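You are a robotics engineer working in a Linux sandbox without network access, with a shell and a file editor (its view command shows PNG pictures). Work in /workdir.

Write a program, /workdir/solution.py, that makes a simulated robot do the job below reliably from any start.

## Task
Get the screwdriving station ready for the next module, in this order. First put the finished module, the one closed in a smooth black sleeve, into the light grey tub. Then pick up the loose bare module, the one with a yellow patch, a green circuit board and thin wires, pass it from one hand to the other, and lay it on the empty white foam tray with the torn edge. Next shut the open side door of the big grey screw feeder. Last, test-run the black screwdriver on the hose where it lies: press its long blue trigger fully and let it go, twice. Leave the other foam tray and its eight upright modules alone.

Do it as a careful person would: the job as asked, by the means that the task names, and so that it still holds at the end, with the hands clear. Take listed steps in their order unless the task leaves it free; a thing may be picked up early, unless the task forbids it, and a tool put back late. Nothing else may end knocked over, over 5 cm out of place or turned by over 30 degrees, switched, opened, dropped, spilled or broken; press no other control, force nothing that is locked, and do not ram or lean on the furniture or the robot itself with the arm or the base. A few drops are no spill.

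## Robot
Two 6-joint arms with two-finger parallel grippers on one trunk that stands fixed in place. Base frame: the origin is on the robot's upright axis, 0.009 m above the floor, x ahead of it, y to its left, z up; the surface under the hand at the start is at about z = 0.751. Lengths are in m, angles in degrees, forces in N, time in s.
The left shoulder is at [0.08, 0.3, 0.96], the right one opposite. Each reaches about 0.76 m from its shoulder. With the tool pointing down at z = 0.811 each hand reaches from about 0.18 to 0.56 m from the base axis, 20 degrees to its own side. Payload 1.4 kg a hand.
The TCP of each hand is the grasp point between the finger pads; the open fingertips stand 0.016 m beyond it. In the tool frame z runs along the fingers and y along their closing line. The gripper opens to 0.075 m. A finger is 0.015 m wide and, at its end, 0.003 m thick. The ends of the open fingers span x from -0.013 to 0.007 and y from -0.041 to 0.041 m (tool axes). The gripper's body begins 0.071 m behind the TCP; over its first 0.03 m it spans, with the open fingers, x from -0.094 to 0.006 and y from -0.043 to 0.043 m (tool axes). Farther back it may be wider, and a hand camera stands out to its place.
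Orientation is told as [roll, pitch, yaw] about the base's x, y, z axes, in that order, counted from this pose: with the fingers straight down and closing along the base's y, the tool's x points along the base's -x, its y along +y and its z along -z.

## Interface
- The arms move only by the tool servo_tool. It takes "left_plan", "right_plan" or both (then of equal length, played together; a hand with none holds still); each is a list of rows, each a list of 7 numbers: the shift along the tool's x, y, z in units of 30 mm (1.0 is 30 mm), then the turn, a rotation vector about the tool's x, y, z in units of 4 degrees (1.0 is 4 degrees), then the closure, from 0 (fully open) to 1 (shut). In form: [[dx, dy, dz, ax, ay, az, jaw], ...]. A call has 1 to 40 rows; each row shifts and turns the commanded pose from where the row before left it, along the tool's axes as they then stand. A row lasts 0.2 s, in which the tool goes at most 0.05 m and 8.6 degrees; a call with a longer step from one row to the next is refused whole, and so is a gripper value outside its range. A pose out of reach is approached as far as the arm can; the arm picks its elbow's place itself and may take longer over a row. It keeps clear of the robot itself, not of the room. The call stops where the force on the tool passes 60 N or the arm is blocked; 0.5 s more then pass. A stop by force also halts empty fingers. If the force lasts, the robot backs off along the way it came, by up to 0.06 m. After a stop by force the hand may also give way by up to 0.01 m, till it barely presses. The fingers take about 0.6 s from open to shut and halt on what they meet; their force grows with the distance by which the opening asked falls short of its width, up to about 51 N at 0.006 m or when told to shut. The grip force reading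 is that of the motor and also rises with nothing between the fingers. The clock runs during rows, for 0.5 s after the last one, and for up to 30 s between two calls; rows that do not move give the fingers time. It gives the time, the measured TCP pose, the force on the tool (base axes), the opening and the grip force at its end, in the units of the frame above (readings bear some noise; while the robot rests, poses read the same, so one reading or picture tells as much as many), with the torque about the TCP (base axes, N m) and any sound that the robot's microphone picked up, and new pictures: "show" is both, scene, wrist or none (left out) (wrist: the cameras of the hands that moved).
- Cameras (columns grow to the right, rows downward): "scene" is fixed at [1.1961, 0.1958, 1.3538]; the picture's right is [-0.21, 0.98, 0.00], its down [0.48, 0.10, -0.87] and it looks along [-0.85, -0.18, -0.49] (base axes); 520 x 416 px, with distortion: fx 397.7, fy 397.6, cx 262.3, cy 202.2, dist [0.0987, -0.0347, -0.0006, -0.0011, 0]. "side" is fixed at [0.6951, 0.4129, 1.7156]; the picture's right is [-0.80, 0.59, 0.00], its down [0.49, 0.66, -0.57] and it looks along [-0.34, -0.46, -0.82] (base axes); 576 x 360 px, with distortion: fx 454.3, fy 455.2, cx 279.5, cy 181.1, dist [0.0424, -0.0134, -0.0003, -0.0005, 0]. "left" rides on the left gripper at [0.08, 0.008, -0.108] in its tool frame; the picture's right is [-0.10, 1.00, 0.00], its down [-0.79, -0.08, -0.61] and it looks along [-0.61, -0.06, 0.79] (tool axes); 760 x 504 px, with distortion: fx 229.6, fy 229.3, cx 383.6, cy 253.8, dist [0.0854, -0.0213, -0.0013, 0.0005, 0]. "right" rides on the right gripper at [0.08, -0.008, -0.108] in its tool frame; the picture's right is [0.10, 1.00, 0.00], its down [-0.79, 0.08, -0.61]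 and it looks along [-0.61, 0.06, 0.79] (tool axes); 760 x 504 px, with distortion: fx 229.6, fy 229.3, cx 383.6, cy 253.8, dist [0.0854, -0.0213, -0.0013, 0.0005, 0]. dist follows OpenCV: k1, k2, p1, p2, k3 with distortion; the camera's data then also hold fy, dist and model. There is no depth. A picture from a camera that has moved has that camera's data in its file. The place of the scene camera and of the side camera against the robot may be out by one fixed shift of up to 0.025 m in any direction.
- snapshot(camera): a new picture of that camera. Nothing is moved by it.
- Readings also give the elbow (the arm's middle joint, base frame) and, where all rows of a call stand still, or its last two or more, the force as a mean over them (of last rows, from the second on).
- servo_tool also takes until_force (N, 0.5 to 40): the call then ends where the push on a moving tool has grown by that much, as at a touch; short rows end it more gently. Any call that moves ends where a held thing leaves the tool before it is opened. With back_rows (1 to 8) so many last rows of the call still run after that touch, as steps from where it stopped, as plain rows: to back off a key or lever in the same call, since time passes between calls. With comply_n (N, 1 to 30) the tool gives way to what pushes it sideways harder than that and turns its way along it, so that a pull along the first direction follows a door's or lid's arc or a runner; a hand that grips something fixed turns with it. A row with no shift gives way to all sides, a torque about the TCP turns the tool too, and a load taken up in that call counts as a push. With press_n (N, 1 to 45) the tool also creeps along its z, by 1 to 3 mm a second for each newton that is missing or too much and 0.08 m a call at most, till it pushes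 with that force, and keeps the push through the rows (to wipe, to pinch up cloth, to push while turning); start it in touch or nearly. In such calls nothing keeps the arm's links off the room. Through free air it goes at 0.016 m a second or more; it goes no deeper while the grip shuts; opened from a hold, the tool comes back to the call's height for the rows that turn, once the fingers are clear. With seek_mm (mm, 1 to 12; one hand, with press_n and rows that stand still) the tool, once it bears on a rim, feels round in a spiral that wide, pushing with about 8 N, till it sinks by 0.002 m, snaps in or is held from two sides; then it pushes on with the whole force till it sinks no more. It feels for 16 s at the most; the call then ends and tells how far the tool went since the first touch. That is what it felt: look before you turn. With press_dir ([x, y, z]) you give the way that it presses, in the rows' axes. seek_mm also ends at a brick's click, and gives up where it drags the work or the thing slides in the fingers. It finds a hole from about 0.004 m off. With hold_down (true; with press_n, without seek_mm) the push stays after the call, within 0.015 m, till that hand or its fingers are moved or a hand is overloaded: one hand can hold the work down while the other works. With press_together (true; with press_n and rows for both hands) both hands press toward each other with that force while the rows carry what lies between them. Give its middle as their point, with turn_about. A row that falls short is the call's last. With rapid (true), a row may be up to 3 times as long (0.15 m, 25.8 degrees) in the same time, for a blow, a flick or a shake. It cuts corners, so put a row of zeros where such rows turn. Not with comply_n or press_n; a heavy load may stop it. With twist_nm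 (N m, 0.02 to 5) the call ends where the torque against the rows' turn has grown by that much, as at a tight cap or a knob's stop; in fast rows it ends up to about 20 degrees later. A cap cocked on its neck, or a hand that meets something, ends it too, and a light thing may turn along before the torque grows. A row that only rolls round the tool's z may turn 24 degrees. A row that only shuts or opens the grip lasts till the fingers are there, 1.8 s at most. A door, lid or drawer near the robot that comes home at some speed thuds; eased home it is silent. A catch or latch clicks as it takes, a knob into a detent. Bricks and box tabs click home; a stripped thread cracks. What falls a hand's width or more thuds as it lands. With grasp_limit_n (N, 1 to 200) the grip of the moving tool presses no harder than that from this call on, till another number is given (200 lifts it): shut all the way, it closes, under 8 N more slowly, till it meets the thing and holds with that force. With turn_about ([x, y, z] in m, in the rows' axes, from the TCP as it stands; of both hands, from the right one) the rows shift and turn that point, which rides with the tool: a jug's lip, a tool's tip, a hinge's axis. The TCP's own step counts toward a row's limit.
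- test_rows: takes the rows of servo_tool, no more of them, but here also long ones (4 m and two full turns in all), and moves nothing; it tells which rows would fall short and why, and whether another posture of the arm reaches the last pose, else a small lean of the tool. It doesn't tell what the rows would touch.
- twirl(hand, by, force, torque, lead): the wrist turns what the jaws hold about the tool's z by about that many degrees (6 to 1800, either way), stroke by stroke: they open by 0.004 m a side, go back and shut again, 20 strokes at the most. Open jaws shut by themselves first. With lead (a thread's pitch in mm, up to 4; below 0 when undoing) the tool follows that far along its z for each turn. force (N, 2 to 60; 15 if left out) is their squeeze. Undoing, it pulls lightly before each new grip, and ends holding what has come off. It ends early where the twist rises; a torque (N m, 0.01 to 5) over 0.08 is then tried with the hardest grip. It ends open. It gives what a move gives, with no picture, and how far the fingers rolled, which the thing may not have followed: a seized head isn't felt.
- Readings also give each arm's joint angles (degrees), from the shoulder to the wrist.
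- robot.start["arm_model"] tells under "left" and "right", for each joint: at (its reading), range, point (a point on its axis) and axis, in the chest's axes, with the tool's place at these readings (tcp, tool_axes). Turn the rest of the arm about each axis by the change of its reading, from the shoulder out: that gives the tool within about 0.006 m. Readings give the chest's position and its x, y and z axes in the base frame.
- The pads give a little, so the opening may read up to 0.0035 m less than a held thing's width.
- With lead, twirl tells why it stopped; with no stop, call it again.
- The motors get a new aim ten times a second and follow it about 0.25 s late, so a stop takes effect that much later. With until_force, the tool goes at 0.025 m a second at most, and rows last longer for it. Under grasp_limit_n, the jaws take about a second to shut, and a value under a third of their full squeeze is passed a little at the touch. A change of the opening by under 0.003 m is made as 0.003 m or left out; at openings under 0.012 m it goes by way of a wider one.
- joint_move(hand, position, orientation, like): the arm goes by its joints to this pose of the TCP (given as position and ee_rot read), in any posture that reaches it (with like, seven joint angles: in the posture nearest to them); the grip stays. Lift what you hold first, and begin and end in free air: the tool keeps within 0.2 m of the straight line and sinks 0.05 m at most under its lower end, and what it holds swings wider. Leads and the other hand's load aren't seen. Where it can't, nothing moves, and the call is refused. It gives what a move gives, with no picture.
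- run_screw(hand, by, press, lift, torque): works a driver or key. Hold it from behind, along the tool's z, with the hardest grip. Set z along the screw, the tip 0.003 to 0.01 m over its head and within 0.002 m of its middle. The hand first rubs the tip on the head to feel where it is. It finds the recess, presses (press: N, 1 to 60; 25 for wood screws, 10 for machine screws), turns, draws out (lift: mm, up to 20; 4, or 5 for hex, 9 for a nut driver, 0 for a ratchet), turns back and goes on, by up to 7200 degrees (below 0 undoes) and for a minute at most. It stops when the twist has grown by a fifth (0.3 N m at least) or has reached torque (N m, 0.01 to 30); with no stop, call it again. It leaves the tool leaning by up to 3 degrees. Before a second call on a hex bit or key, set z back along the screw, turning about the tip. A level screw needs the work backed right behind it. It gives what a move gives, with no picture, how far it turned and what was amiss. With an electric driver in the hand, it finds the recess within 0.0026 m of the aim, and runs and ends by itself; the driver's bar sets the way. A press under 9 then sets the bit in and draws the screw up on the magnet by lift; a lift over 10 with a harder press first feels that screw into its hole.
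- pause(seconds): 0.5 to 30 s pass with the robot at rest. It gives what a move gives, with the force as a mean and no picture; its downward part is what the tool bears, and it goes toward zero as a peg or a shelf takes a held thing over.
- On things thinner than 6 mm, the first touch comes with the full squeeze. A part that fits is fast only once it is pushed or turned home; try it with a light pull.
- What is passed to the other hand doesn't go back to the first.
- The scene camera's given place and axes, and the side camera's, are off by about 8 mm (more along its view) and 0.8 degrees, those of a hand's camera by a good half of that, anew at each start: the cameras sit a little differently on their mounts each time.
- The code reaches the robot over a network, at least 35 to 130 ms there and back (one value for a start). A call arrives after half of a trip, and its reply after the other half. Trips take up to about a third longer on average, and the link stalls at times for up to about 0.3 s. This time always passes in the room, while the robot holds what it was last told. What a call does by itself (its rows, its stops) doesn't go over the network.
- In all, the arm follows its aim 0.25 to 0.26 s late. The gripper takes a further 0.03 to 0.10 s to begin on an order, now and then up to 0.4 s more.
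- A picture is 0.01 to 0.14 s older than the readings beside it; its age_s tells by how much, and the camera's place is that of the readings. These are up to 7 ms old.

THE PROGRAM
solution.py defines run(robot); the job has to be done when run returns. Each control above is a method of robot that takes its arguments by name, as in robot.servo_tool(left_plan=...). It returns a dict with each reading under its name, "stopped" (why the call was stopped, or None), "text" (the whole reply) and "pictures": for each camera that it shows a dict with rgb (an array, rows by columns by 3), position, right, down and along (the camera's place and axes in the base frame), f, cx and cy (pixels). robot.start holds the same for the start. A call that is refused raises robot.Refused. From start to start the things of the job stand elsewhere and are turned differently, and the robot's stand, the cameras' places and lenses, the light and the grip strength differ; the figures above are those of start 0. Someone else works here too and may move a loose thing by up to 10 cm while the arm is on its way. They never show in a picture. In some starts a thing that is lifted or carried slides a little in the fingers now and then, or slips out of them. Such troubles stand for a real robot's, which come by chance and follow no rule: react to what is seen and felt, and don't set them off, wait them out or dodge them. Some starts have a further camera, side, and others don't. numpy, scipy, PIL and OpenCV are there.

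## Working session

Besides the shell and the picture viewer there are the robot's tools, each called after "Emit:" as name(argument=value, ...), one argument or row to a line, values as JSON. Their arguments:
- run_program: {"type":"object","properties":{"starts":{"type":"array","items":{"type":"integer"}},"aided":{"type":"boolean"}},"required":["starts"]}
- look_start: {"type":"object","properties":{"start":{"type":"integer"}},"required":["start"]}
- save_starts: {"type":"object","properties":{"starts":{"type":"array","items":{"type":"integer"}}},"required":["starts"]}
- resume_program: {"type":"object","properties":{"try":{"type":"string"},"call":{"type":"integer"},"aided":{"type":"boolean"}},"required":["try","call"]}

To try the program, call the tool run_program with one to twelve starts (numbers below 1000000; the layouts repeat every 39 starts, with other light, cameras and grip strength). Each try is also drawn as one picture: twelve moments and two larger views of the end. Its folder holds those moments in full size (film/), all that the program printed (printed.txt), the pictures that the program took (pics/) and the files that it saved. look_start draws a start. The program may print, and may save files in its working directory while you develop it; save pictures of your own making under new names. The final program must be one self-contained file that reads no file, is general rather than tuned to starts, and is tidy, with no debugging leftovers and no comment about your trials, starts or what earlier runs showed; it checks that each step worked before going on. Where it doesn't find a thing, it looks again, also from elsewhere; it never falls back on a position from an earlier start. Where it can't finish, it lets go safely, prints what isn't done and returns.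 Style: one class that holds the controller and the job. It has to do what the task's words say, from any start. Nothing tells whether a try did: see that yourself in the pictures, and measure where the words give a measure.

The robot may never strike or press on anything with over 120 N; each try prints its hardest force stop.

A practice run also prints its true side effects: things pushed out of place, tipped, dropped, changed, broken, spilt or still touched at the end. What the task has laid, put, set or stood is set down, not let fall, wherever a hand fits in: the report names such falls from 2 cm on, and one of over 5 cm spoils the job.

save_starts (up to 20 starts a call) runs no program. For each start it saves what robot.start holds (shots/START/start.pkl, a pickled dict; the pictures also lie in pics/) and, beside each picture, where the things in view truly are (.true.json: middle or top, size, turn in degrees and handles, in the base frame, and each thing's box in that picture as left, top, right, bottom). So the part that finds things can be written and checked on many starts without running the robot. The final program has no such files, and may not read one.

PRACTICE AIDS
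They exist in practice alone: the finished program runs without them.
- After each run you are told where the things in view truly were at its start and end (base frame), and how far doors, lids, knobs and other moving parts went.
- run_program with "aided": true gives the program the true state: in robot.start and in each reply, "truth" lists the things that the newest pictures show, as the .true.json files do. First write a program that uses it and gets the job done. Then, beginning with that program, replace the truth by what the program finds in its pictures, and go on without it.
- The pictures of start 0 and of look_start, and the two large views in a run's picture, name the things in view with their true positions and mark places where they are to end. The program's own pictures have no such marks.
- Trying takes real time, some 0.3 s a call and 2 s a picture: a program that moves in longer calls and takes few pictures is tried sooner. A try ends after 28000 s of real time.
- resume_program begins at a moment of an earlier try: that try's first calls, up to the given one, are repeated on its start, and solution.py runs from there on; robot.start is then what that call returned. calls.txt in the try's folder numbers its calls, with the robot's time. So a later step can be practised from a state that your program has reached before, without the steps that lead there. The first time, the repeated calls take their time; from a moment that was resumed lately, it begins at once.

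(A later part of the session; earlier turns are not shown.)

```bash
cd /workdir/dev && cat p1_head.py p2_arm.py
```

```text
"""Gets the screwdriving station ready for the next module.

The arms first calibrate themselves: the hand cameras' pictures are matched on the mottled bench
mat, which gives the joints' true offsets, the cameras' mounts and the bench's height. Things are
then found by fitting simple shapes to the pictures, and every move is checked against them.
Lengths are in m and angles in radians unless a name or comment says degrees.
"""
import zlib
from functools import lru_cache
from itertools import product
from types import SimpleNamespace

import cv2
import numpy as np
from scipy.spatial.transform import Rotation

SIDE = {"left": 1, "right": -1}
OTHER = {"left": "right", "right": "left"}
FINGERS_DOWN = np.diag([-1.0, 1.0, -1.0])
UP = np.array([0.0, 0.0, 1.0])
FULL_OPENING = 0.075
JOINT_FRICTION = np.radians([0.25, 0.5, 0.38, 0.22, 0.3, 0.25])
BACKLASH = np.radians([0.12, 0.04, 0.02, 0, 0.07, 0.04])
JOINT_STIFFNESS = np.array([80, 80, 80, 10, 10, 10])
HARDEST_PUSH = 45
HEADINGS = np.radians(np.arange(0, 360, 10))
SKEWS = np.radians([0, -8, 8, -16, 16, -24, 24])
HOVER = 0.046
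REACH = 0.79
WORKPLACE_RADIUS = 0.68
HOSE_REACH = 0.35

# Forces (N), and how far a hand may lag behind its aim at them (rows) before the robot stops it.
LONGEST_LAG = (23, 31), (4.7, 4.3)

# The bench is mapped on a grid of this pitch.
PITCH = 0.002
GRID = np.dstack(np.meshgrid(np.arange(0.04, 0.94, PITCH), np.arange(-0.56, 0.78, PITCH)))

# One finger's outline near its tip as its own camera sees it (tool frame, y from the pad).
FINGER_OUTLINE = np.array([[6.5, 9.3, -14.4], [6.5, 6.2, -0.5], [6.5, 2.8, 15.6], [6.2, 0, 15.4],
                           [-3.7, 0, 15.6], [-21.8, 0, -6.3]]) / 1000
FINGERTIP = np.array([0.0065, 0.0015, 0.016])
APEX = FINGERTIP * (1, 0, 1)
TIP_MIDDLE, TIP_HALF = np.array([[0.0015, 0, 0.016], [0.005, 0.003, 0]])
PAD = np.array([0, 0, 0.009])


def turn(axis, angle):
    """Rotation matrices about a coordinate axis (0, 1, 2); the angle may be an array."""
    angle = np.asarray(angle, float)
    i, j = (axis + 1) % 3, (axis + 2) % 3
    matrix = np.zeros(angle.shape + (3, 3))
    matrix[..., axis, axis] = 1
    matrix[..., i, i] = matrix[..., j, j] = np.cos(angle)
    matrix[..., j, i] = np.sin(angle)
    matrix[..., i, j] = -np.sin(angle)
    return matrix


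def frame(position=(0, 0, 0), axes=np.eye(3)):
    """4 x 4 poses from positions and rotation matrices."""
    position = np.asarray(position, float)
    pose = np.zeros(np.broadcast_shapes(position.shape[:-1], axes.shape[:-2]) + (4, 4))
    pose[..., :3, :3], pose[..., :3, 3], pose[..., 3, 3] = axes, position, 1
    return pose


def from_vector(vector):
    return frame(vector[..., :3], Rotation.from_rotvec(vector[..., 3:]).as_matrix())


def to_vector(pose):
    angles = Rotation.from_matrix(pose[..., :3, :3]).as_rotvec()
    return np.concatenate([pose[..., :3, 3], angles], -1)


def inverse(pose):
    return np.linalg.inv(pose)


def moved(pose, points):
    """Points given in the frame of a pose (or of several), in its parent frame."""
    return np.asarray(points) @ np.swapaxes(pose[..., :3, :3], -1, -2) + pose[..., None, :3, 3]


def norm(vectors):
    return np.linalg.norm(vectors, axis=-1)


def rows_between(start, goal):
    """How far poses are apart, in the longest steps that a plain row of the robot may make."""
    change = to_vector(inverse(start) @ goal)
    return np.maximum(norm(change[..., :3]) / 0.048, norm(change[..., 3:]) / 0.145)


def bearing(vector):
    return np.arctan2(vector[..., 1], vector[..., 0])


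def aim(heading, tilt, roll=0.0):
    """Tool axes with the fingers tilted from straight down toward a heading."""
    return turn(2, heading) @ turn(1, -np.asarray(tilt)) @ turn(2, roll) @ FINGERS_DOWN


def combinations(*ranges):
    """All combinations of the ranges' values, one array for each range."""
    return [values.ravel() for values in np.meshgrid(*ranges, indexing="ij")]


def masked_blur(image, mask, sigma):
    blurred = cv2.GaussianBlur(image * mask, (0, 0), sigma)
    return blurred / (cv2.GaussianBlur(mask, (0, 0), sigma) + 1e-4)


def surroundings(image, mask):
    """Around each pixel, the mean of a picture where the mask is set."""
    value, weight = (cv2.resize(part, None, fx=0.125, fy=0.125, interpolation=cv2.INTER_AREA)
                     for part in (image * mask, mask))
    overall = (value.sum() + 0.4) / (weight.sum() + 1)
    value, weight = (cv2.GaussianBlur(part, (0, 0), 2.5) for part in (value, weight))
    return cv2.resize((value + 0.02 * overall) / (weight + 0.02), image.shape[::-1])


def peak(score):
    """A score picture's highest value and its place to a part of a pixel; None at the rim."""
    _, best, _, (u, v) = cv2.minMaxLoc(score)
    if not (0 < u < score.shape[1] - 1 and 0 < v < score.shape[0] - 1):
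        return best, None
    before = np.array([score[v, u - 1], score[v - 1, u]])
    after = np.array([score[v, u + 1], score[v + 1, u]])
    return best, (u, v) + 0.5 * (before - after) / (before + after - 2 * best - 1e-9)


def project(view, points):
    """Pixels of base-frame points in a view; far outside the picture if they are out of sight."""
    local = (np.asarray(points) - view.pose[:3, 3]) @ view.pose[:3, :3]
    depth = np.maximum(local[..., 2], 1e-3)
    x, y = local[..., 0] / depth, local[..., 1] / depth
    k1, k2, p1, p2, k3 = view.dist
    r2 = np.minimum(x * x + y * y, 4.2)
    gain, near = 1 + r2 * (k1 + r2 * (k2 + r2 * k3)), r2 < 4.2
    u = x * gain + near * (2 * p1 * x * y + p2 * (r2 + 2 * x * x))
    v = y * gain + near * (2 * p2 * x * y + p1 * (r2 + 2 * y * y))
    return np.clip(np.stack([u, v], -1) * view.focal + view.centre, -2e4, 2e4)


def rays(view, pixels):
    """Unit rays through pixels, in the camera's frame."""
    flat = (np.asarray(pixels, float).reshape(-1, 1, 2) - view.centre) / view.focal
    flat = cv2.undistortPointsIter(flat, np.eye(3), view.dist, None, None, (3, 30, 1e-7))[:, 0]
    ray = np.c_[flat, np.ones(len(flat))]
    return ray / norm(ray)[:, None]


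def unproject(view, pixels, height):
    """Where the rays through pixels meet a level plane."""
    ray = rays(view, pixels) @ view.pose[:3, :3].T
    reach = (height - view.pose[2, 3]) / np.minimum(ray[:, 2:], -1e-3)
    return view.pose[:3, 3] + ray * reach


def sample(image, pixels):
    """Values of a picture at an array of pixels with two leading dimensions; 0 outside it."""
    return cv2.remap(image, pixels.astype(np.float32), None, cv2.INTER_LINEAR)


def packed(image):
    """A picture of values from -1 to 1 in little memory."""
    return zlib.compress((100 * np.clip(image, -1, 1)).astype(np.int8).tobytes(), 1), image.shape


@lru_cache(maxsize=40)
def unpacked(data, shape):
    """A packed picture again, in hundredths."""
    return np.frombuffer(zlib.decompress(data), np.int8).reshape(shape).astype(np.int16)


def block(low, high, pose=np.eye(4)):
    """A box between two corners (mm) in the frame of a pose, as its own pose and half its size."""
    low, high = np.array([low, high]) / 1000
    return pose @ frame((low + high) / 2), (high - low) / 2


def skin(colour, low, high, faces, rounding=(0, 0, 0), weight=1.0, steps=7, least=-1.0):
    """Points on faces (x low, X high, ...) of a rounded box in mm, with their area vectors.

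    A thing only counts as found where the evidence of this part's colour is over least.
    """
    low, high, rounding = np.array([low, high, rounding]) / 1000
    counts = np.ceil(steps * np.sqrt((high - low) / (high - low).max())).astype(int) + 1
    points, areas = [], []
    for face in faces:
        axis = "xyz".index(face.lower())
        i, j = (axis + 1) % 3, (axis + 2) % 3
        mesh = np.full((counts[j], counts[i], 3), (high if face.isupper() else low)[axis])
        mesh[..., i], mesh[..., j] = np.meshgrid(np.linspace(low[i], high[i], counts[i]),
                                                 np.linspace(low[j], high[j], counts[j]))
        core = np.clip(mesh, low + rounding, high - rounding)
        out = (mesh - core) / np.maximum(rounding, 1e-9)
        mesh = core + rounding * out / np.maximum(norm(out), 1)[..., None]
        a, b, c, d = mesh[:-1, :-1], mesh[:-1, 1:], mesh[1:, 1:], mesh[1:, :-1]
        points.append((a + b + c + d).reshape(-1, 3) / 4)
        areas.append(np.cross(c - a, d - b).reshape(-1, 3) * (0.5 if face.isupper() else -0.5))
    return SimpleNamespace(colour=colour, points=np.vstack(points),
                           areas=weight * np.vstack(areas), least=least)


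def mat_beside(box, face):
    """Bare mat right beside a box (mm) that lies turned onto a face, in the box's frame."""
    low, high = np.sort(np.array(box) @ face.T, 0) + np.outer((-1, 1), (4, 4, 0))
    rim = skin("mat", low, (*high[:2], low[2] + 1), "xXyY", weight=8, steps=12)
    areas = 2.5 * rim.areas + np.outer(norm(rim.areas), UP)
    return SimpleNamespace(colour="mat", points=rim.points @ face, areas=areas @ face)


# The things, each in its own frame and in mm: how it looks, the boxes that it fills, the mark by
# which it is first spotted (colour, place, radius) and the ring of mat around it (radius, slope).
# A module's origin is its middle, with the grey cap toward -x. The feeder's is the foot of the
# front corner beside the door, and the screwdriver's lies under the trigger, nose toward +x.
SHAPES = {
    "sleeved module": SimpleNamespace(
        parts=[skin("dark", (-15.5, -15.5, -7.5), (19, 15.5, 7.5), "XyYzZ", (0, 7, 7), least=0.25),
               skin("light", (-19, -16.7, -8.5), (-15.5, 16.7, 8.5), "xyYzZ", (0, 8, 8), 1.5)],
        boxes=[((-19, -16.5, -8.3), (19, 16.5, 8.3))],
        mark=("solid", (0, 0, 4), 18), ring=(34, 1.2)),
    "bare module": SimpleNamespace(
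        parts=[skin("cream", (-22.5, -11.5, 7.5), (-14.5, 13, 7.5), "Z", weight=2.5, least=0.1),
               skin("light", (-31, -16, -8.7), (-27.5, 17.5, 8.7), "xyYzZ", (0, 8, 8)),
               skin("dark", (-27.5, -14.5, -7.5), (-12, 16.5, 7.5), "XYz", (0, 3, 3)),
               skin("dark", (-27.5, -13, 7.5), (-23, 15, 7.5), "Z")],
        boxes=[((-31, -17, -8.7), (-10, 17.5, 8.7)), ((-10, -17, -7.5), (20, -13, 7))],
        mark=("solid", (-21, 0, 4), 14), ring=(44, 0.8)),
    "tub": SimpleNamespace(
        parts=[skin("light", (-63, -46, 35), (63, 46, 35), "Z", (20, 20, 0), steps=18, least=0.6),
               skin("light", (-60, -43, 0), (60, 43, 35), "xXyY", (18, 18, 0), 0.5)],
        boxes=[((-66, -48, 0), (66, -37, 37)), ((-66, 37, 0), (66, 48, 37)),
               ((-66, -48, 0), (-52, 48, 37)), ((52, -48, 0), (66, 48, 37))],
        mark=("light", (0, 0, 30), 55), ring=(80, 2.5)),
    "tray": SimpleNamespace(
        parts=[skin("light", (-66, -69, 0), (66, 69, 14), "xXyYZ", steps=14, least=0.6),
               skin("slotted", (-50, -50, 14), (50, 50, 14), "Z", steps=9, least=0)],
        boxes=[((-70, -70, 0), (70, 70, 14))],
        mark=("light", (0, 0, 14), 70), ring=None),
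    "screwdriver": SimpleNamespace(
        parts=[skin("blue", (-32.5, -6, 44), (32.5, 6, 44), "Z", weight=8, steps=18, least=0.2),
               skin("dark", (-80, -18, 3), (66, 18, 39), "yY", (0, 18, 18), least=0.1),
               skin("solid", (90, -16, 5), (140, 16, 37), "yYZ", (0, 16, 16), 1.5),
               skin("light", (-90, -23, 0), (-83, 23, 38), "xZ", weight=0.5),
               skin("light", (-66, -4, 41), (-54, 4, 41), "Z", weight=3, steps=4),
               skin("light", (70, -12, 40), (87, 30, 40), "Z", weight=2)],
        boxes=[((-95, -26, 0), (40, 30, 44)), ((20, -24, 0), (208, 56, 46)),
               ((-20, -45, 0), (30, -25, 72)), ((30, -58, 0), (190, -25, 92))],
        mark=("blue", (0, 0, 44), 20), ring=None),
    "feeder": SimpleNamespace(
        parts=[skin("yellow", (3, -113, 117), (3, -31, 163), "x", weight=3, steps=12, least=0.3),
               skin("navy", (174, 0, 237), (302, 0, 285), "Y", weight=2, steps=20),
               skin("solid", (3, -228, 20), (318, 0, 70), "xY", steps=16, least=0.3),
               skin("not yellow", (3, -125, 117), (3, -113, 163), "x", weight=3),
               skin("not yellow", (3, -31, 117), (3, -19, 163), "x", weight=3),
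               skin("not navy", (162, 0, 237), (174, 0, 285), "Y", weight=2),
               skin("not navy", (302, 0, 237), (314, 0, 285), "Y", weight=2),
               skin("not navy", (174, 0, 227), (302, 0, 237), "Y", weight=2, steps=12),
               skin("not navy", (174, 0, 285), (302, 0, 295), "Y", weight=2, steps=12)],
        boxes=[((-5, -241, 0), (350, 3, 305)), ((10, -230, 300), (350, -30, 335))],
        mark=("yellow", (0, -75, 138), 35), ring=None),
}

# Where each module belongs, and there the floor's height, half its size, and how far from its
# middle a module may be laid.
HOLDERS = {"sleeved module": "tub", "bare module": "tray"}
FLOORS = {"tub": SimpleNamespace(height=0.004, half=np.array([0.044, 0.026]), leeway=0.011),
          "tray": SimpleNamespace(height=0.014, half=np.array([0.054, 0.054]), leeway=0.033)}

# How a module may come to rest (flat, on its cap, on a side, upside down), and how readily.
FACES = {"sleeved module": [(np.eye(3), 0.08), (turn(1, -np.pi / 2), 0.06), (turn(0, np.pi / 2), 0)]}
FACES["bare module"] = FACES["sleeved module"] + [(turn(0, -np.pi / 2), 0), (turn(0, np.pi), 0.05)]

# The feeder's door: its hinge on the feeder, and its sweep, leaf and knob about that hinge.
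HINGE = frame((0.157, 0.003, 0))
DOOR_SWEEP = ((-124, 0, 164), (0, 124, 262))
DOOR_BOXES = [((-124, -5, 164), (3, -2, 262)), ((-116, -2, 217), (-100, 21, 233))]
KNOB = (-0.107, 0.011, 0.224)

TRIGGER_END = (0.026, 0, 0.044)

# Where the fingers may close on a module: point (mm), closing axis, width (mm) and reluctance.
BY_HEAD = ((-20.5, 0, 0), 1, 34, 0.0)
BY_BOARD = ((4.5, -15.3, 3), 1, 2, 0.0)
GRIPS = {"sleeved module": [((1, 0, 0), 1, 31, 0.0), ((0, -4, 0), 0, 38, 0.8)],
         "bare module": [BY_HEAD, ((-21, 2, 0), 0, 20, 0.3)]}


def corners(name):
    """The corners of a thing's boxes in its own frame."""
    return np.array([corner for box in SHAPES[name].boxes for corner in product(*zip(*box))]) / 1000


def raised(poses, height=HOVER):
    return frame(UP * height) @ poses


def drawn_back(poses, length):
    return poses @ frame(-UP * length)


def require(condition, setback):
    if not condition:
        raise RuntimeError(setback)


class Station:
    """The controller of both arms and the job."""

    def __init__(self, robot):
        self.robot = robot
        self.reading = robot.start
        self.random = np.random.default_rng(0)
        self.arms = {hand: self.read_arm_model(hand) for hand in SIDE}
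        self.bench = 0.76
        self.views = []
        self.matches = {}
        self.things = {}
        self.moved_at = dict.fromkeys(SHAPES, 0)
        self.hunches = {}
        self.clutter = {}
        self.vacancy = 0
        self.solids = {"trunk": [(frame((0.03, 0, 0.825)), np.array([0.145, 0.42, 0.065])),
                                 (frame((0, 0, 1.2)), np.array([0.04, 0.04, 0.5]))]}
< truncated lines 330-430 >
...mum(joints, read) < arm.high)
        return joints, inside.all(-1)

    # ---------------------------------------------------------------- clearance

    def balls(self, hand, joints, opening, load=None):
        """The arm as balls: centres, radii and parts (0 fingertip, 1 hand, 2 wrist, 3 arm)."""
        tip = [(2, 1.5, 11.5, 4.5), (-3, 1.5, 11, 4.5), (1, 4, 1, 6), (-12, 4, 0, 6),
               (-1, 7, -12, 8), (-22, 7, -13, 8)]
        root = [(-4, 12, -29, 12), (-34, 12, -29, 12)]
        root += [(x, 14, -53, 16) for x in (-7, -32, -57, -81)]
        body = [(x, y, -73, 17) for x in (-8, -44, -82) for y in (-30, 0, 30)]
        body += [(-44, 0, z, 32) for z in (-110, -145, -180)]
        body += [(-85, 0, -95, 16), (15, 0, -113, 8), (45, 0, -113, 8),
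                 (85, 8 * SIDE[hand], -114, 16)]
        fingers = [(x, side * (y + 500 * opening), z, r) for x, y, z, r in tip + root
                   for side in (-1, 1)]
        held = [(*point, 1) for point in 1000 * moved(load.carried, corners(load.name))
                ] if load else []
        groups = [[(0, 0, z, 48) for z in (0, 66, 132, 198, 264)],
                  [(-45 + z / 7, 0, z, 42) for z in (20, 70, 120, 170, 215)],
                  [(0, 0, 0, 43), (-52, 0, 74, 38), (-80, 0, 74, 39), (-72, 0, 40, 37)],
                  held + fingers + body]
        groups = [np.array(group) / 1000 for group in groups]
        centres = np.concatenate([moved(self.arms[hand].stand @ link, group[:, :3])
                                  for link, group in zip(self.links(hand, joints), groups)], -2)
        counts = [10, 4, len(held) + 2 * len(tip), 2 * len(root) + len(body)]
        return centres, np.vstack(groups)[:, 3], np.repeat([3, 2, 0, 1], counts)

    def gaps(self, points):
        """The points' distances from each solid and from the clutter."""
        gaps = {}
        for name, boxes in self.solids.items():
            outside = [abs((points - pose[:3, 3]) @ pose[:3, :3]) - half for pose, half in boxes]
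            gaps[name] = np.min([norm(np.maximum(by, 0)) + np.minimum(by.max(-1), 0)
                                 for by in outside], 0)
        for name, (distances, height) in self.clutter.items():
            cells = np.rint((points[..., :2] - GRID[0, 0]) / PITCH).astype(int)
            cells = np.clip(cells, 0, np.array(distances.shape[::-1]) - 1)
            over = np.maximum(points[..., 2] - self.bench - height, 0)
            gaps[name] = np.hypot(distances[cells[..., 1], cells[..., 0]], over)
        return gaps

    def room(self, spots, ignored=None):
        """How far spots of the bench are from each thing on it."""
        gaps = self.gaps(np.c_[spots, np.full(len(spots), self.bench + 0.008)])
        return np.maximum([gap for name, gap in gaps.items() if name != ignored], 0)

    def clearance(self, hand, joints, opening=None, touch=(), parked=False):
        """The least gap between the arm and all else, for each row of joint angles.

        The fingertips and their load may meet what touch names. The other arm is taken as it
        stands, or as parked.
        """
        opening, other = self.width(hand) if opening is None else opening, OTHER[hand]
        centres, radii, parts = self.balls(hand, np.atleast_2d(joints), opening,
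                                           self.arms[hand].load)
        gaps = {**self.gaps(centres), "bench": centres[..., 2] - self.bench}
        for name in ("trunk", *self.clutter):
            gaps[name][:, parts == 3] = 1
        gaps["self"] = norm(centres[:, :, None] - centres[:, None, :8]).min(-1) - 0.045
        gaps["self"][:, (parts > 1) | (radii > 0.03)] = 1
        posture = self.solve(other, self.parking(other))[0] if parked else self.joints(other)
        theirs, their_radii, _ = self.balls(other, posture, self.width(other), self.arms[other].load)
        square = (centres ** 2).sum(-1)[..., None] + (theirs ** 2).sum(-1) - 2 * centres @ theirs.T
        gaps["hand"] = (np.sqrt(np.maximum(square, 0)) - their_radii).min(-1)
        for name in set(touch) & set(gaps):
            gaps[name][:, parts == 0] = 1
        return (np.min(list(gaps.values()), 0) - radii).min(-1)

    def cheapest(self, costs, stops, opening=None, touch=(), least=0.002, parked=None):
        """The cost and the number of the best choice; the cost is infinite if none will do.

        Each stop gives a hand and its tool's pose for every choice. It must be in reach and
        clear, and costs more the nearer it comes to a joint's limit, to an obstacle or to a
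        posture in which the arm was stopped. After setbacks chance has a say, so that the same
        thing isn't tried again and again.
        """
        postures, costs = [], costs + 0.25 * len(self.setbacks) * self.random.random(len(costs))
        if parked is None:
            parked = not self.arms[OTHER[stops[0][0]]].load
        for hand, poses in stops:
            arm, (joints, reached) = self.arms[hand], self.solve(hand, poses)
            spare = np.minimum(joints - arm.low, arm.high - joints).min(-1)
            costs = np.where(reached, costs + np.exp(-spare / 0.2) / len(stops), np.inf)
            for snag in arm.snags:
                costs = costs + 3 * np.exp(-(norm(joints - snag) / 0.3) ** 2)
            postures.append((hand, joints))
        order, best = np.argsort(costs), (np.inf, 0)
        for batch in np.split(order, range(40, len(order), 40))[:50]:
            if costs[batch[0]] + 0.3 >= best[0]:
                break
            gap = np.min([self.clearance(hand, joints[batch], opening, touch, parked)
                          for hand, joints in postures], 0) - least
            total = np.where(gap > 0, costs[batch] + np.exp(-gap / 0.008), np.inf)
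            best = min(best, (total.min(), batch[total.argmin()]))
        return best

    # ---------------------------------------------------------------- motion

    def width(self, hand):
        return max(self.reading[f"{hand}_width"], 0.0)

    def send(self, hand, poses, **options):
        """Commands poses in the motors' terms, one a row. Tells whether all rows ran."""
        arm, rows = self.arms[hand], []
        for pose in poses:
            count = int(rows_between(arm.sent, pose) / (3 if options.get("rapid") else 1)) + 1
            change = to_vector(inverse(arm.sent) @ pose)
            stops = arm.sent @ from_vector(np.linspace(0, 1, count + 1)[:, None] * change)
            for step in to_vector(inverse(stops[:-1]) @ stops[1:]):
                rows.append(np.r_[step[:3] / 0.03, np.degrees(step[3:]) / 4,
                                  max(1 - arm.opening / FULL_OPENING, 0)].tolist())
            arm.sent = pose
        for first in range(0, len(rows), 40):
            before, plan = self.read_joints(hand), {f"{hand}_plan": rows[first:first + 40]}
            self.reading = self.robot.servo_tool(**plan, **options)
            self.clicks += sum("heard" in line and "click" in line
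                               for line in self.reading["text"].splitlines())
            arm.slack = np.clip(arm.slack + before - self.read_joints(hand), -BACKLASH, BACKLASH)
            if self.reading["stopped"] or "out of reach" in self.reading["text"]:
                arm.sent, arm.in_step = self.read_pose(hand), False
                arm.snags.append(self.joints(hand))
                return False
        return True

    def get_in_step(self, hand):
        """Rows are relative to the commanded pose, so after a stop that is set anew."""
        arm, pose = self.arms[hand], self.read_pose(hand)
        if arm.in_step:
            return
        try:
            self.reading = self.robot.joint_move(
                hand=hand, position=list(self.reading[f"{hand}_position"]),
                orientation=list(self.reading[f"{hand}_ee_rot"]),
                like=list(self.reading[f"{hand}_joint angles"]))
        except self.robot.Refused:
            return
        arm.sent, arm.in_step = pose, True

    def pace(self, hand, corners, speed):
        """Rows along a path of joint angles that start and end gently."""
        path = np.vstack([np.linspace(a, b, 12)[1:] for a, b in zip(corners, corners[1:])])
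        path = np.vstack([corners[0], path])
        poses = self.tool(hand, path)
        steps = to_vector(inverse(poses[:-1]) @ poses[1:])
        swing = min(0.12, 0.9 * speed)
        cost = np.max([norm(steps[:, :3]) / (0.2 * speed), norm(steps[:, 3:]) / swing,
                       abs(np.diff(path, axis=0)).max(1) / 0.16], 0)
        clock = np.r_[0, np.cumsum(cost + 1e-6)]
        count = int(np.ceil(clock[-1] + 2))
        shares = np.minimum(np.minimum(np.arange(count) + 1, count - np.arange(count)), 3)
        times = np.cumsum(shares) / shares.sum() * clock[-1]
        return np.stack([np.interp(times, clock, column) for column in path.T], -1)

    def follow(self, hand, corners, speed=0.2, **options):
        """Goes from here along a path of true joint angles, leading them by their friction."""
        arm = self.arms[hand]
        rows = self.pace(hand, [self.joints(hand), *corners], speed)
        motion = np.diff(np.vstack([self.joints(hand), rows]), axis=0)
        heading = motion / (abs(motion).max(1, keepdims=True) + 1e-9)
        aims = rows + JOINT_FRICTION * np.tanh(8 * heading) - self.joint_error(hand, rows)
        poses = self.links(hand, np.clip(aims, arm.low - 0.02, arm.high + 0.02))[3]
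        return self.send(hand, poses, **options)

    def settle(self, hand, goal, tolerance=0.0015):
        """Creeps onto a pose that the soft joints have stopped short of. Gives what is left."""
        arm = self.arms[hand]
        for _ in range(4):
            lack = goal[:3, 3] - self.tool(hand)[:3, 3]
            lead = self.tool(hand) @ inverse(self.read_pose(hand)) @ arm.sent
            if not (tolerance < norm(lack) < 0.015 and self.solve(hand, frame(lack / 2) @ lead)[1]
                    and self.send(hand, [frame(0.8 * lack) @ arm.sent] * 2)):
                break
        return norm(goal[:3, 3] - self.tool(hand)[:3, 3])

    def line(self, hand, start, goal):
        """Joint angles along the straight line between two poses, or None if out of reach."""
        change = to_vector(inverse(start) @ goal)
        count = int(max(norm(change[:3]) / 0.012, norm(change[3:]) / 0.08)) + 2
        poses = start @ from_vector(np.linspace(0, 1, count)[1:, None] * change)
        joints, reached = self.solve(hand, poses)
        smooth = len(joints) < 2 or abs(np.diff(joints, axis=0)).max() < 0.4
        return joints if reached[-1] and reached[1:].all() and smooth else None

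    def ways(self, hand, start, goal):
        """Paths of joint angles, the more direct ones first. A load is carried low and, if
        that can be done, not over other things."""
        arm = self.arms[hand]
        direct = np.linspace(start, goal, int(abs(goal - start).max() / 0.035) + 5)
        poses = self.tool(hand, direct)
        chord = np.linspace(poses[0, :3, 3], poses[-1, :3, 3], len(poses))
        arch = 1 - abs(np.linspace(-1, 1, len(poses))[:, None]) ** 3
        bows = np.stack(combinations(np.arange(-5, 6), np.arange(-5, 6), np.arange(6)), -1)
        bows = bows[np.argsort(norm(bows * (1, 1, 0.9)))[:200]]
        for careful in (True, False) if arm.load else (False,):
            for bow in bows * (0.03, 0.03, 0.008 if arm.load else 0.03):
                poses[:, :3, 3] = chord + arch * bow
                path, reached = self.solve(hand, poses)
                if not reached[2:].all() or abs(np.diff(path, axis=0)).max() > 0.2:
                    continue
                room = np.minimum(self.room(poses[:, :2, 3]), 0.045)
                if not careful or (room.min(1) > room[:, [0, -1]].min(1) - 0.01).all():
                    yield path
        for spread in np.repeat([0, 0.1, 0.2, 0.35, 0.5], [1, 40, 60, 60, 60]):
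            shares = np.sort(self.random.random((self.random.integers(1, 3), 1)), 0)
            vias = start + shares * (goal - start) + self.random.normal(0, spread, (len(shares), 6))
            vias[:, 1] -= spread
            stops = [start, *np.clip(vias, arm.low + spread / 4, arm.high - spread / 4), goal]
            yield np.vstack([np.linspace(a, b, int(abs(b - a).max() / 0.035) + 3)
                             for a, b in zip(stops, stops[1:])])

    def route(self, hand, goal):
        """A clear path of joint angles from here to the goal's, or None."""
        start, margin = self.joints(hand), 0.014 if self.arms[hand].load else 0.025
        ends = np.minimum(self.clearance(hand, [start, goal]) - 0.003, margin)
        for path in self.ways(hand, start, goal):
            need = np.minimum(ends[0] + 0.03 * abs(path - start).max(1),
                              ends[1] + 0.03 * abs(path - goal).max(1)).clip(None, margin)
            if all((self.clearance(hand, path[rows]) >= need[rows]).all()
                   for rows in (slice(2, None, 5), slice(None))):
                return path[1:]
        return None

    def go(self, hand, goal):
        """Takes the tool to a pose by a clear path. Tells whether it got there."""
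        joints, reached = self.solve(hand, goal)
        if self.clearance(hand, self.joints(hand))[0] > 0.015:
            self.get_in_step(hand)
        path = self.route(hand, joints) if reached else None
        return path is not None and self.follow(hand, path, 0.1 if self.arms[hand].load else 0.2)

    def parking(self, hand, outward=0.85):
        """The tool's pose above the bench near its own shoulder, swung outward by an angle."""
        place = np.r_[self.arms[hand].base[:2], self.bench + 0.22]
        return frame(place, turn(2, outward * SIDE[hand])) @ frame((0.235, 0, 0), FINGERS_DOWN)

    def park(self, hand):
        """Takes an empty hand out of the way."""
        arm = self.arms[hand]
        if not arm.parked and not arm.load:
            arm.parked = self.go(hand, self.parking(hand))

    def go_alone(self, hand, goal):
        """Like go, but first takes the other hand out of the way if that is empty."""
        self.park(OTHER[hand])
        self.arms[hand].parked = False
        return self.go(hand, goal)

    def travel(self, hand, goal):
        require(self.go_alone(hand, goal), f"the {hand} hand didn't get where it was going")

    def slide(self, hand, goal, speed=0.06, **options):
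        """Takes the tool straight to a pose that was checked beforehand."""
        path = self.line(hand, self.tool(hand), goal)
        if path is None:
            path = [self.solve(hand, goal)[0]]
        return self.follow(hand, path, speed, **options)

    def hold_still(self, hand, rows, **options):
        self.send(hand, [self.arms[hand].sent] * rows, **options)

    def set_fingers(self, hand, opening, force=20):
        self.arms[hand].opening = float(np.clip(opening, 0, FULL_OPENING))
        self.hold_still(hand, 3, grasp_limit_n=force)
```

```bash
cd /workdir/dev && sed -n 18,125p p2_arm.py
```

```text
        self.vacancy = 0
        self.solids = {"trunk": [(frame((0.03, 0, 0.825)), np.array([0.145, 0.42, 0.065])),
                                 (frame((0, 0, 1.2)), np.array([0.04, 0.04, 0.5]))]}
        self.clicks = 0
        self.setbacks = []
        self.receiver = None
        self.door_pushes = 0
        self.door_clicked = False
        self.test_runs = 0

    def trace(self, *words): pass

    # ---------------------------------------------------------------- kinematics

    def read_arm_model(self, hand):
        """One arm's link lengths and joint ranges, with room for its calibration and state."""
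        model = self.robot.start["arm_model"][hand]
        base, shoulder, _, elbow, wrist, swivel, _ = np.array(model["point"])
        angles, axis = np.radians(model["at"]), np.array(model["axis"][5])
        centre = swivel - axis * ((swivel - wrist) @ axis)
        forearm = wrist - elbow
        low, high = np.radians(np.delete(model["range"], 2, 0)).T
        crook = angles[1] + angles[3] - np.arctan2(norm(forearm[:2]), forearm[2])
        low[2] = crook
        margin = np.radians([2, 2, 12, 2, 12, 2])
        picture = self.robot.start["pictures"][hand]
        axes = np.array([picture[key] for key in ("right", "down", "along")]).T
        camera = frame(picture["position"], Rotation.from_matrix(axes).as_matrix())
        return SimpleNamespace(
            base=self.robot.start["chest position"] + np.r_[base[:2], shoulder[2]],
            links=(norm((shoulder - base)[:2]), norm(elbow - shoulder), norm(forearm),
                   norm(centre - wrist)),
            crook=crook, grip=np.array(model["tool_axes"]) @ (model["tcp"] - centre),
            low=low + margin, high=high - margin, mount=inverse(self.read_pose(hand)) @ camera,
            errors=np.zeros(24), stand=np.eye(4), rest_error=np.eye(4), fingertips=None,
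            slack=np.zeros(6), sent=self.read_pose(hand), in_step=False, opening=FULL_OPENING,
            load=None, parked=False, snags=[])

    def read_pose(self, hand):
        axes = Rotation.from_euler("xyz", self.reading[f"{hand}_ee_rot"], degrees=True)
        return frame(self.reading[f"{hand}_position"], axes.as_matrix() @ FINGERS_DOWN)

    def read_joints(self, hand):
        angles = np.delete(self.reading[f"{hand}_joint angles"], 2)
        return np.radians(angles) + self.arms[hand].slack

    def links(self, hand, joints):
        """Poses of upper arm, forearm, wrist and tool at these joint angles."""
        arm, side = self.arms[hand], SIDE[hand]
        q = np.moveaxis(joints, -1, 0)
        root = frame(arm.base, turn(2, -side * q[0]))
        upper = root @ frame((arm.links[0], 0, 0), turn(1, q[1]))
        fore = upper @ frame(UP * arm.links[1], turn(1, q[2] - arm.crook))
        wrist = fore @ frame(UP * arm.links[2], turn(1, q[3] + arm.crook))
        swivel = turn(0, side * (np.pi / 2 - q[4])) @ turn(2, -side * q[5])
        return upper, fore, wrist, wrist @ frame(UP * arm.links[3], swivel) @ frame(arm.grip)

    def joint_error(self, hand, joints, errors=None):
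        """True minus read joint angles: fixed offsets and the sag under the arm's weight."""
        errors = self.arms[hand].errors if errors is None else errors
        q = np.moveaxis(joints, -1, 0)
        pitch = q[1] + q[2] + q[3]
        wrist = np.sin(pitch) * np.sin(q[4])
        elbow = 0.7 * np.sin(q[1] + q[2] - self.arms[hand].crook) + 0.3 * wrist
        shoulder = 0.55 * np.sin(q[1]) + 0.45 * elbow
        loads = [0 * pitch, shoulder, elbow, wrist, -np.cos(pitch) * np.cos(q[4]), 0 * pitch]
        return errors[:6] + errors[6:12] * np.stack(loads, -1)

    def joints(self, hand):
        """The true joint angles now."""
        joints = self.read_joints(hand)
        return joints + self.joint_error(hand, joints)

    def tool(self, hand, joints=None):
        """The true pose of the tool, now or at the given true joint angles."""
        joints = self.joints(hand) if joints is None else joints
        return self.arms[hand].stand @ self.links(hand, joints)[3] @ self.arms[hand].rest_error

    def leverage(self, hand, joints):
        """How the fingertips move with a turn of each joint."""
        tools = self.tool(hand, joints[..., None, :] + 1e-4 * np.eye(7, 6))
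        tips = moved(tools, [APEX])[..., 0, :]
        return (tips[..., :6, :] - tips[..., 6:, :]) / 1e-4

    def solve(self, hand, poses):
        """True joint angles for true tool poses, and which of the poses are in reach."""
        arm, side = self.arms[hand], SIDE[hand]
        offset, upper, fore, last = arm.links
        wrist = inverse(arm.stand) @ poses @ inverse(arm.rest_error) @ frame(-arm.grip)
        place = wrist[..., :3, 3] - arm.base
        axes = turn(2, -bearing(place)) @ wrist[..., :3, :3]
        pitch = np.arctan2(axes[..., 0, 2], axes[..., 2, 2]) % (2 * np.pi)
        swivel = -np.arcsin(np.clip(axes[..., 1, 2], -1, 1))
        roll = np.arctan2(axes[..., 1, 0], axes[..., 1, 1])
        out = norm(place[..., :2]) - offset - last * np.sin(pitch)
        up = place[..., 2] - last * np.cos(pitch)
        cosine = (out ** 2 + up ** 2 - upper ** 2 - fore ** 2) / (2 * upper * fore)
        bend = np.arccos(np.clip(cosine, -1, 1))
        lift = np.arctan2(out, up) - np.arctan2(fore * np.sin(bend), upper + fore * np.cos(bend))
        joints = np.stack([-side * bearing(place), lift, bend + arm.crook,
                           pitch - lift - bend - arm.crook, np.pi / 2 - side * swivel,
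                           -side * roll], -1)
        read = joints - self.joint_error(hand, joints)
        inside = (np.minimum(joints, read) > arm.low) & (np.maximum(joints, read) < arm.high)
        return joints, inside.all(-1)

    # ---------------------------------------------------------------- clearance
```

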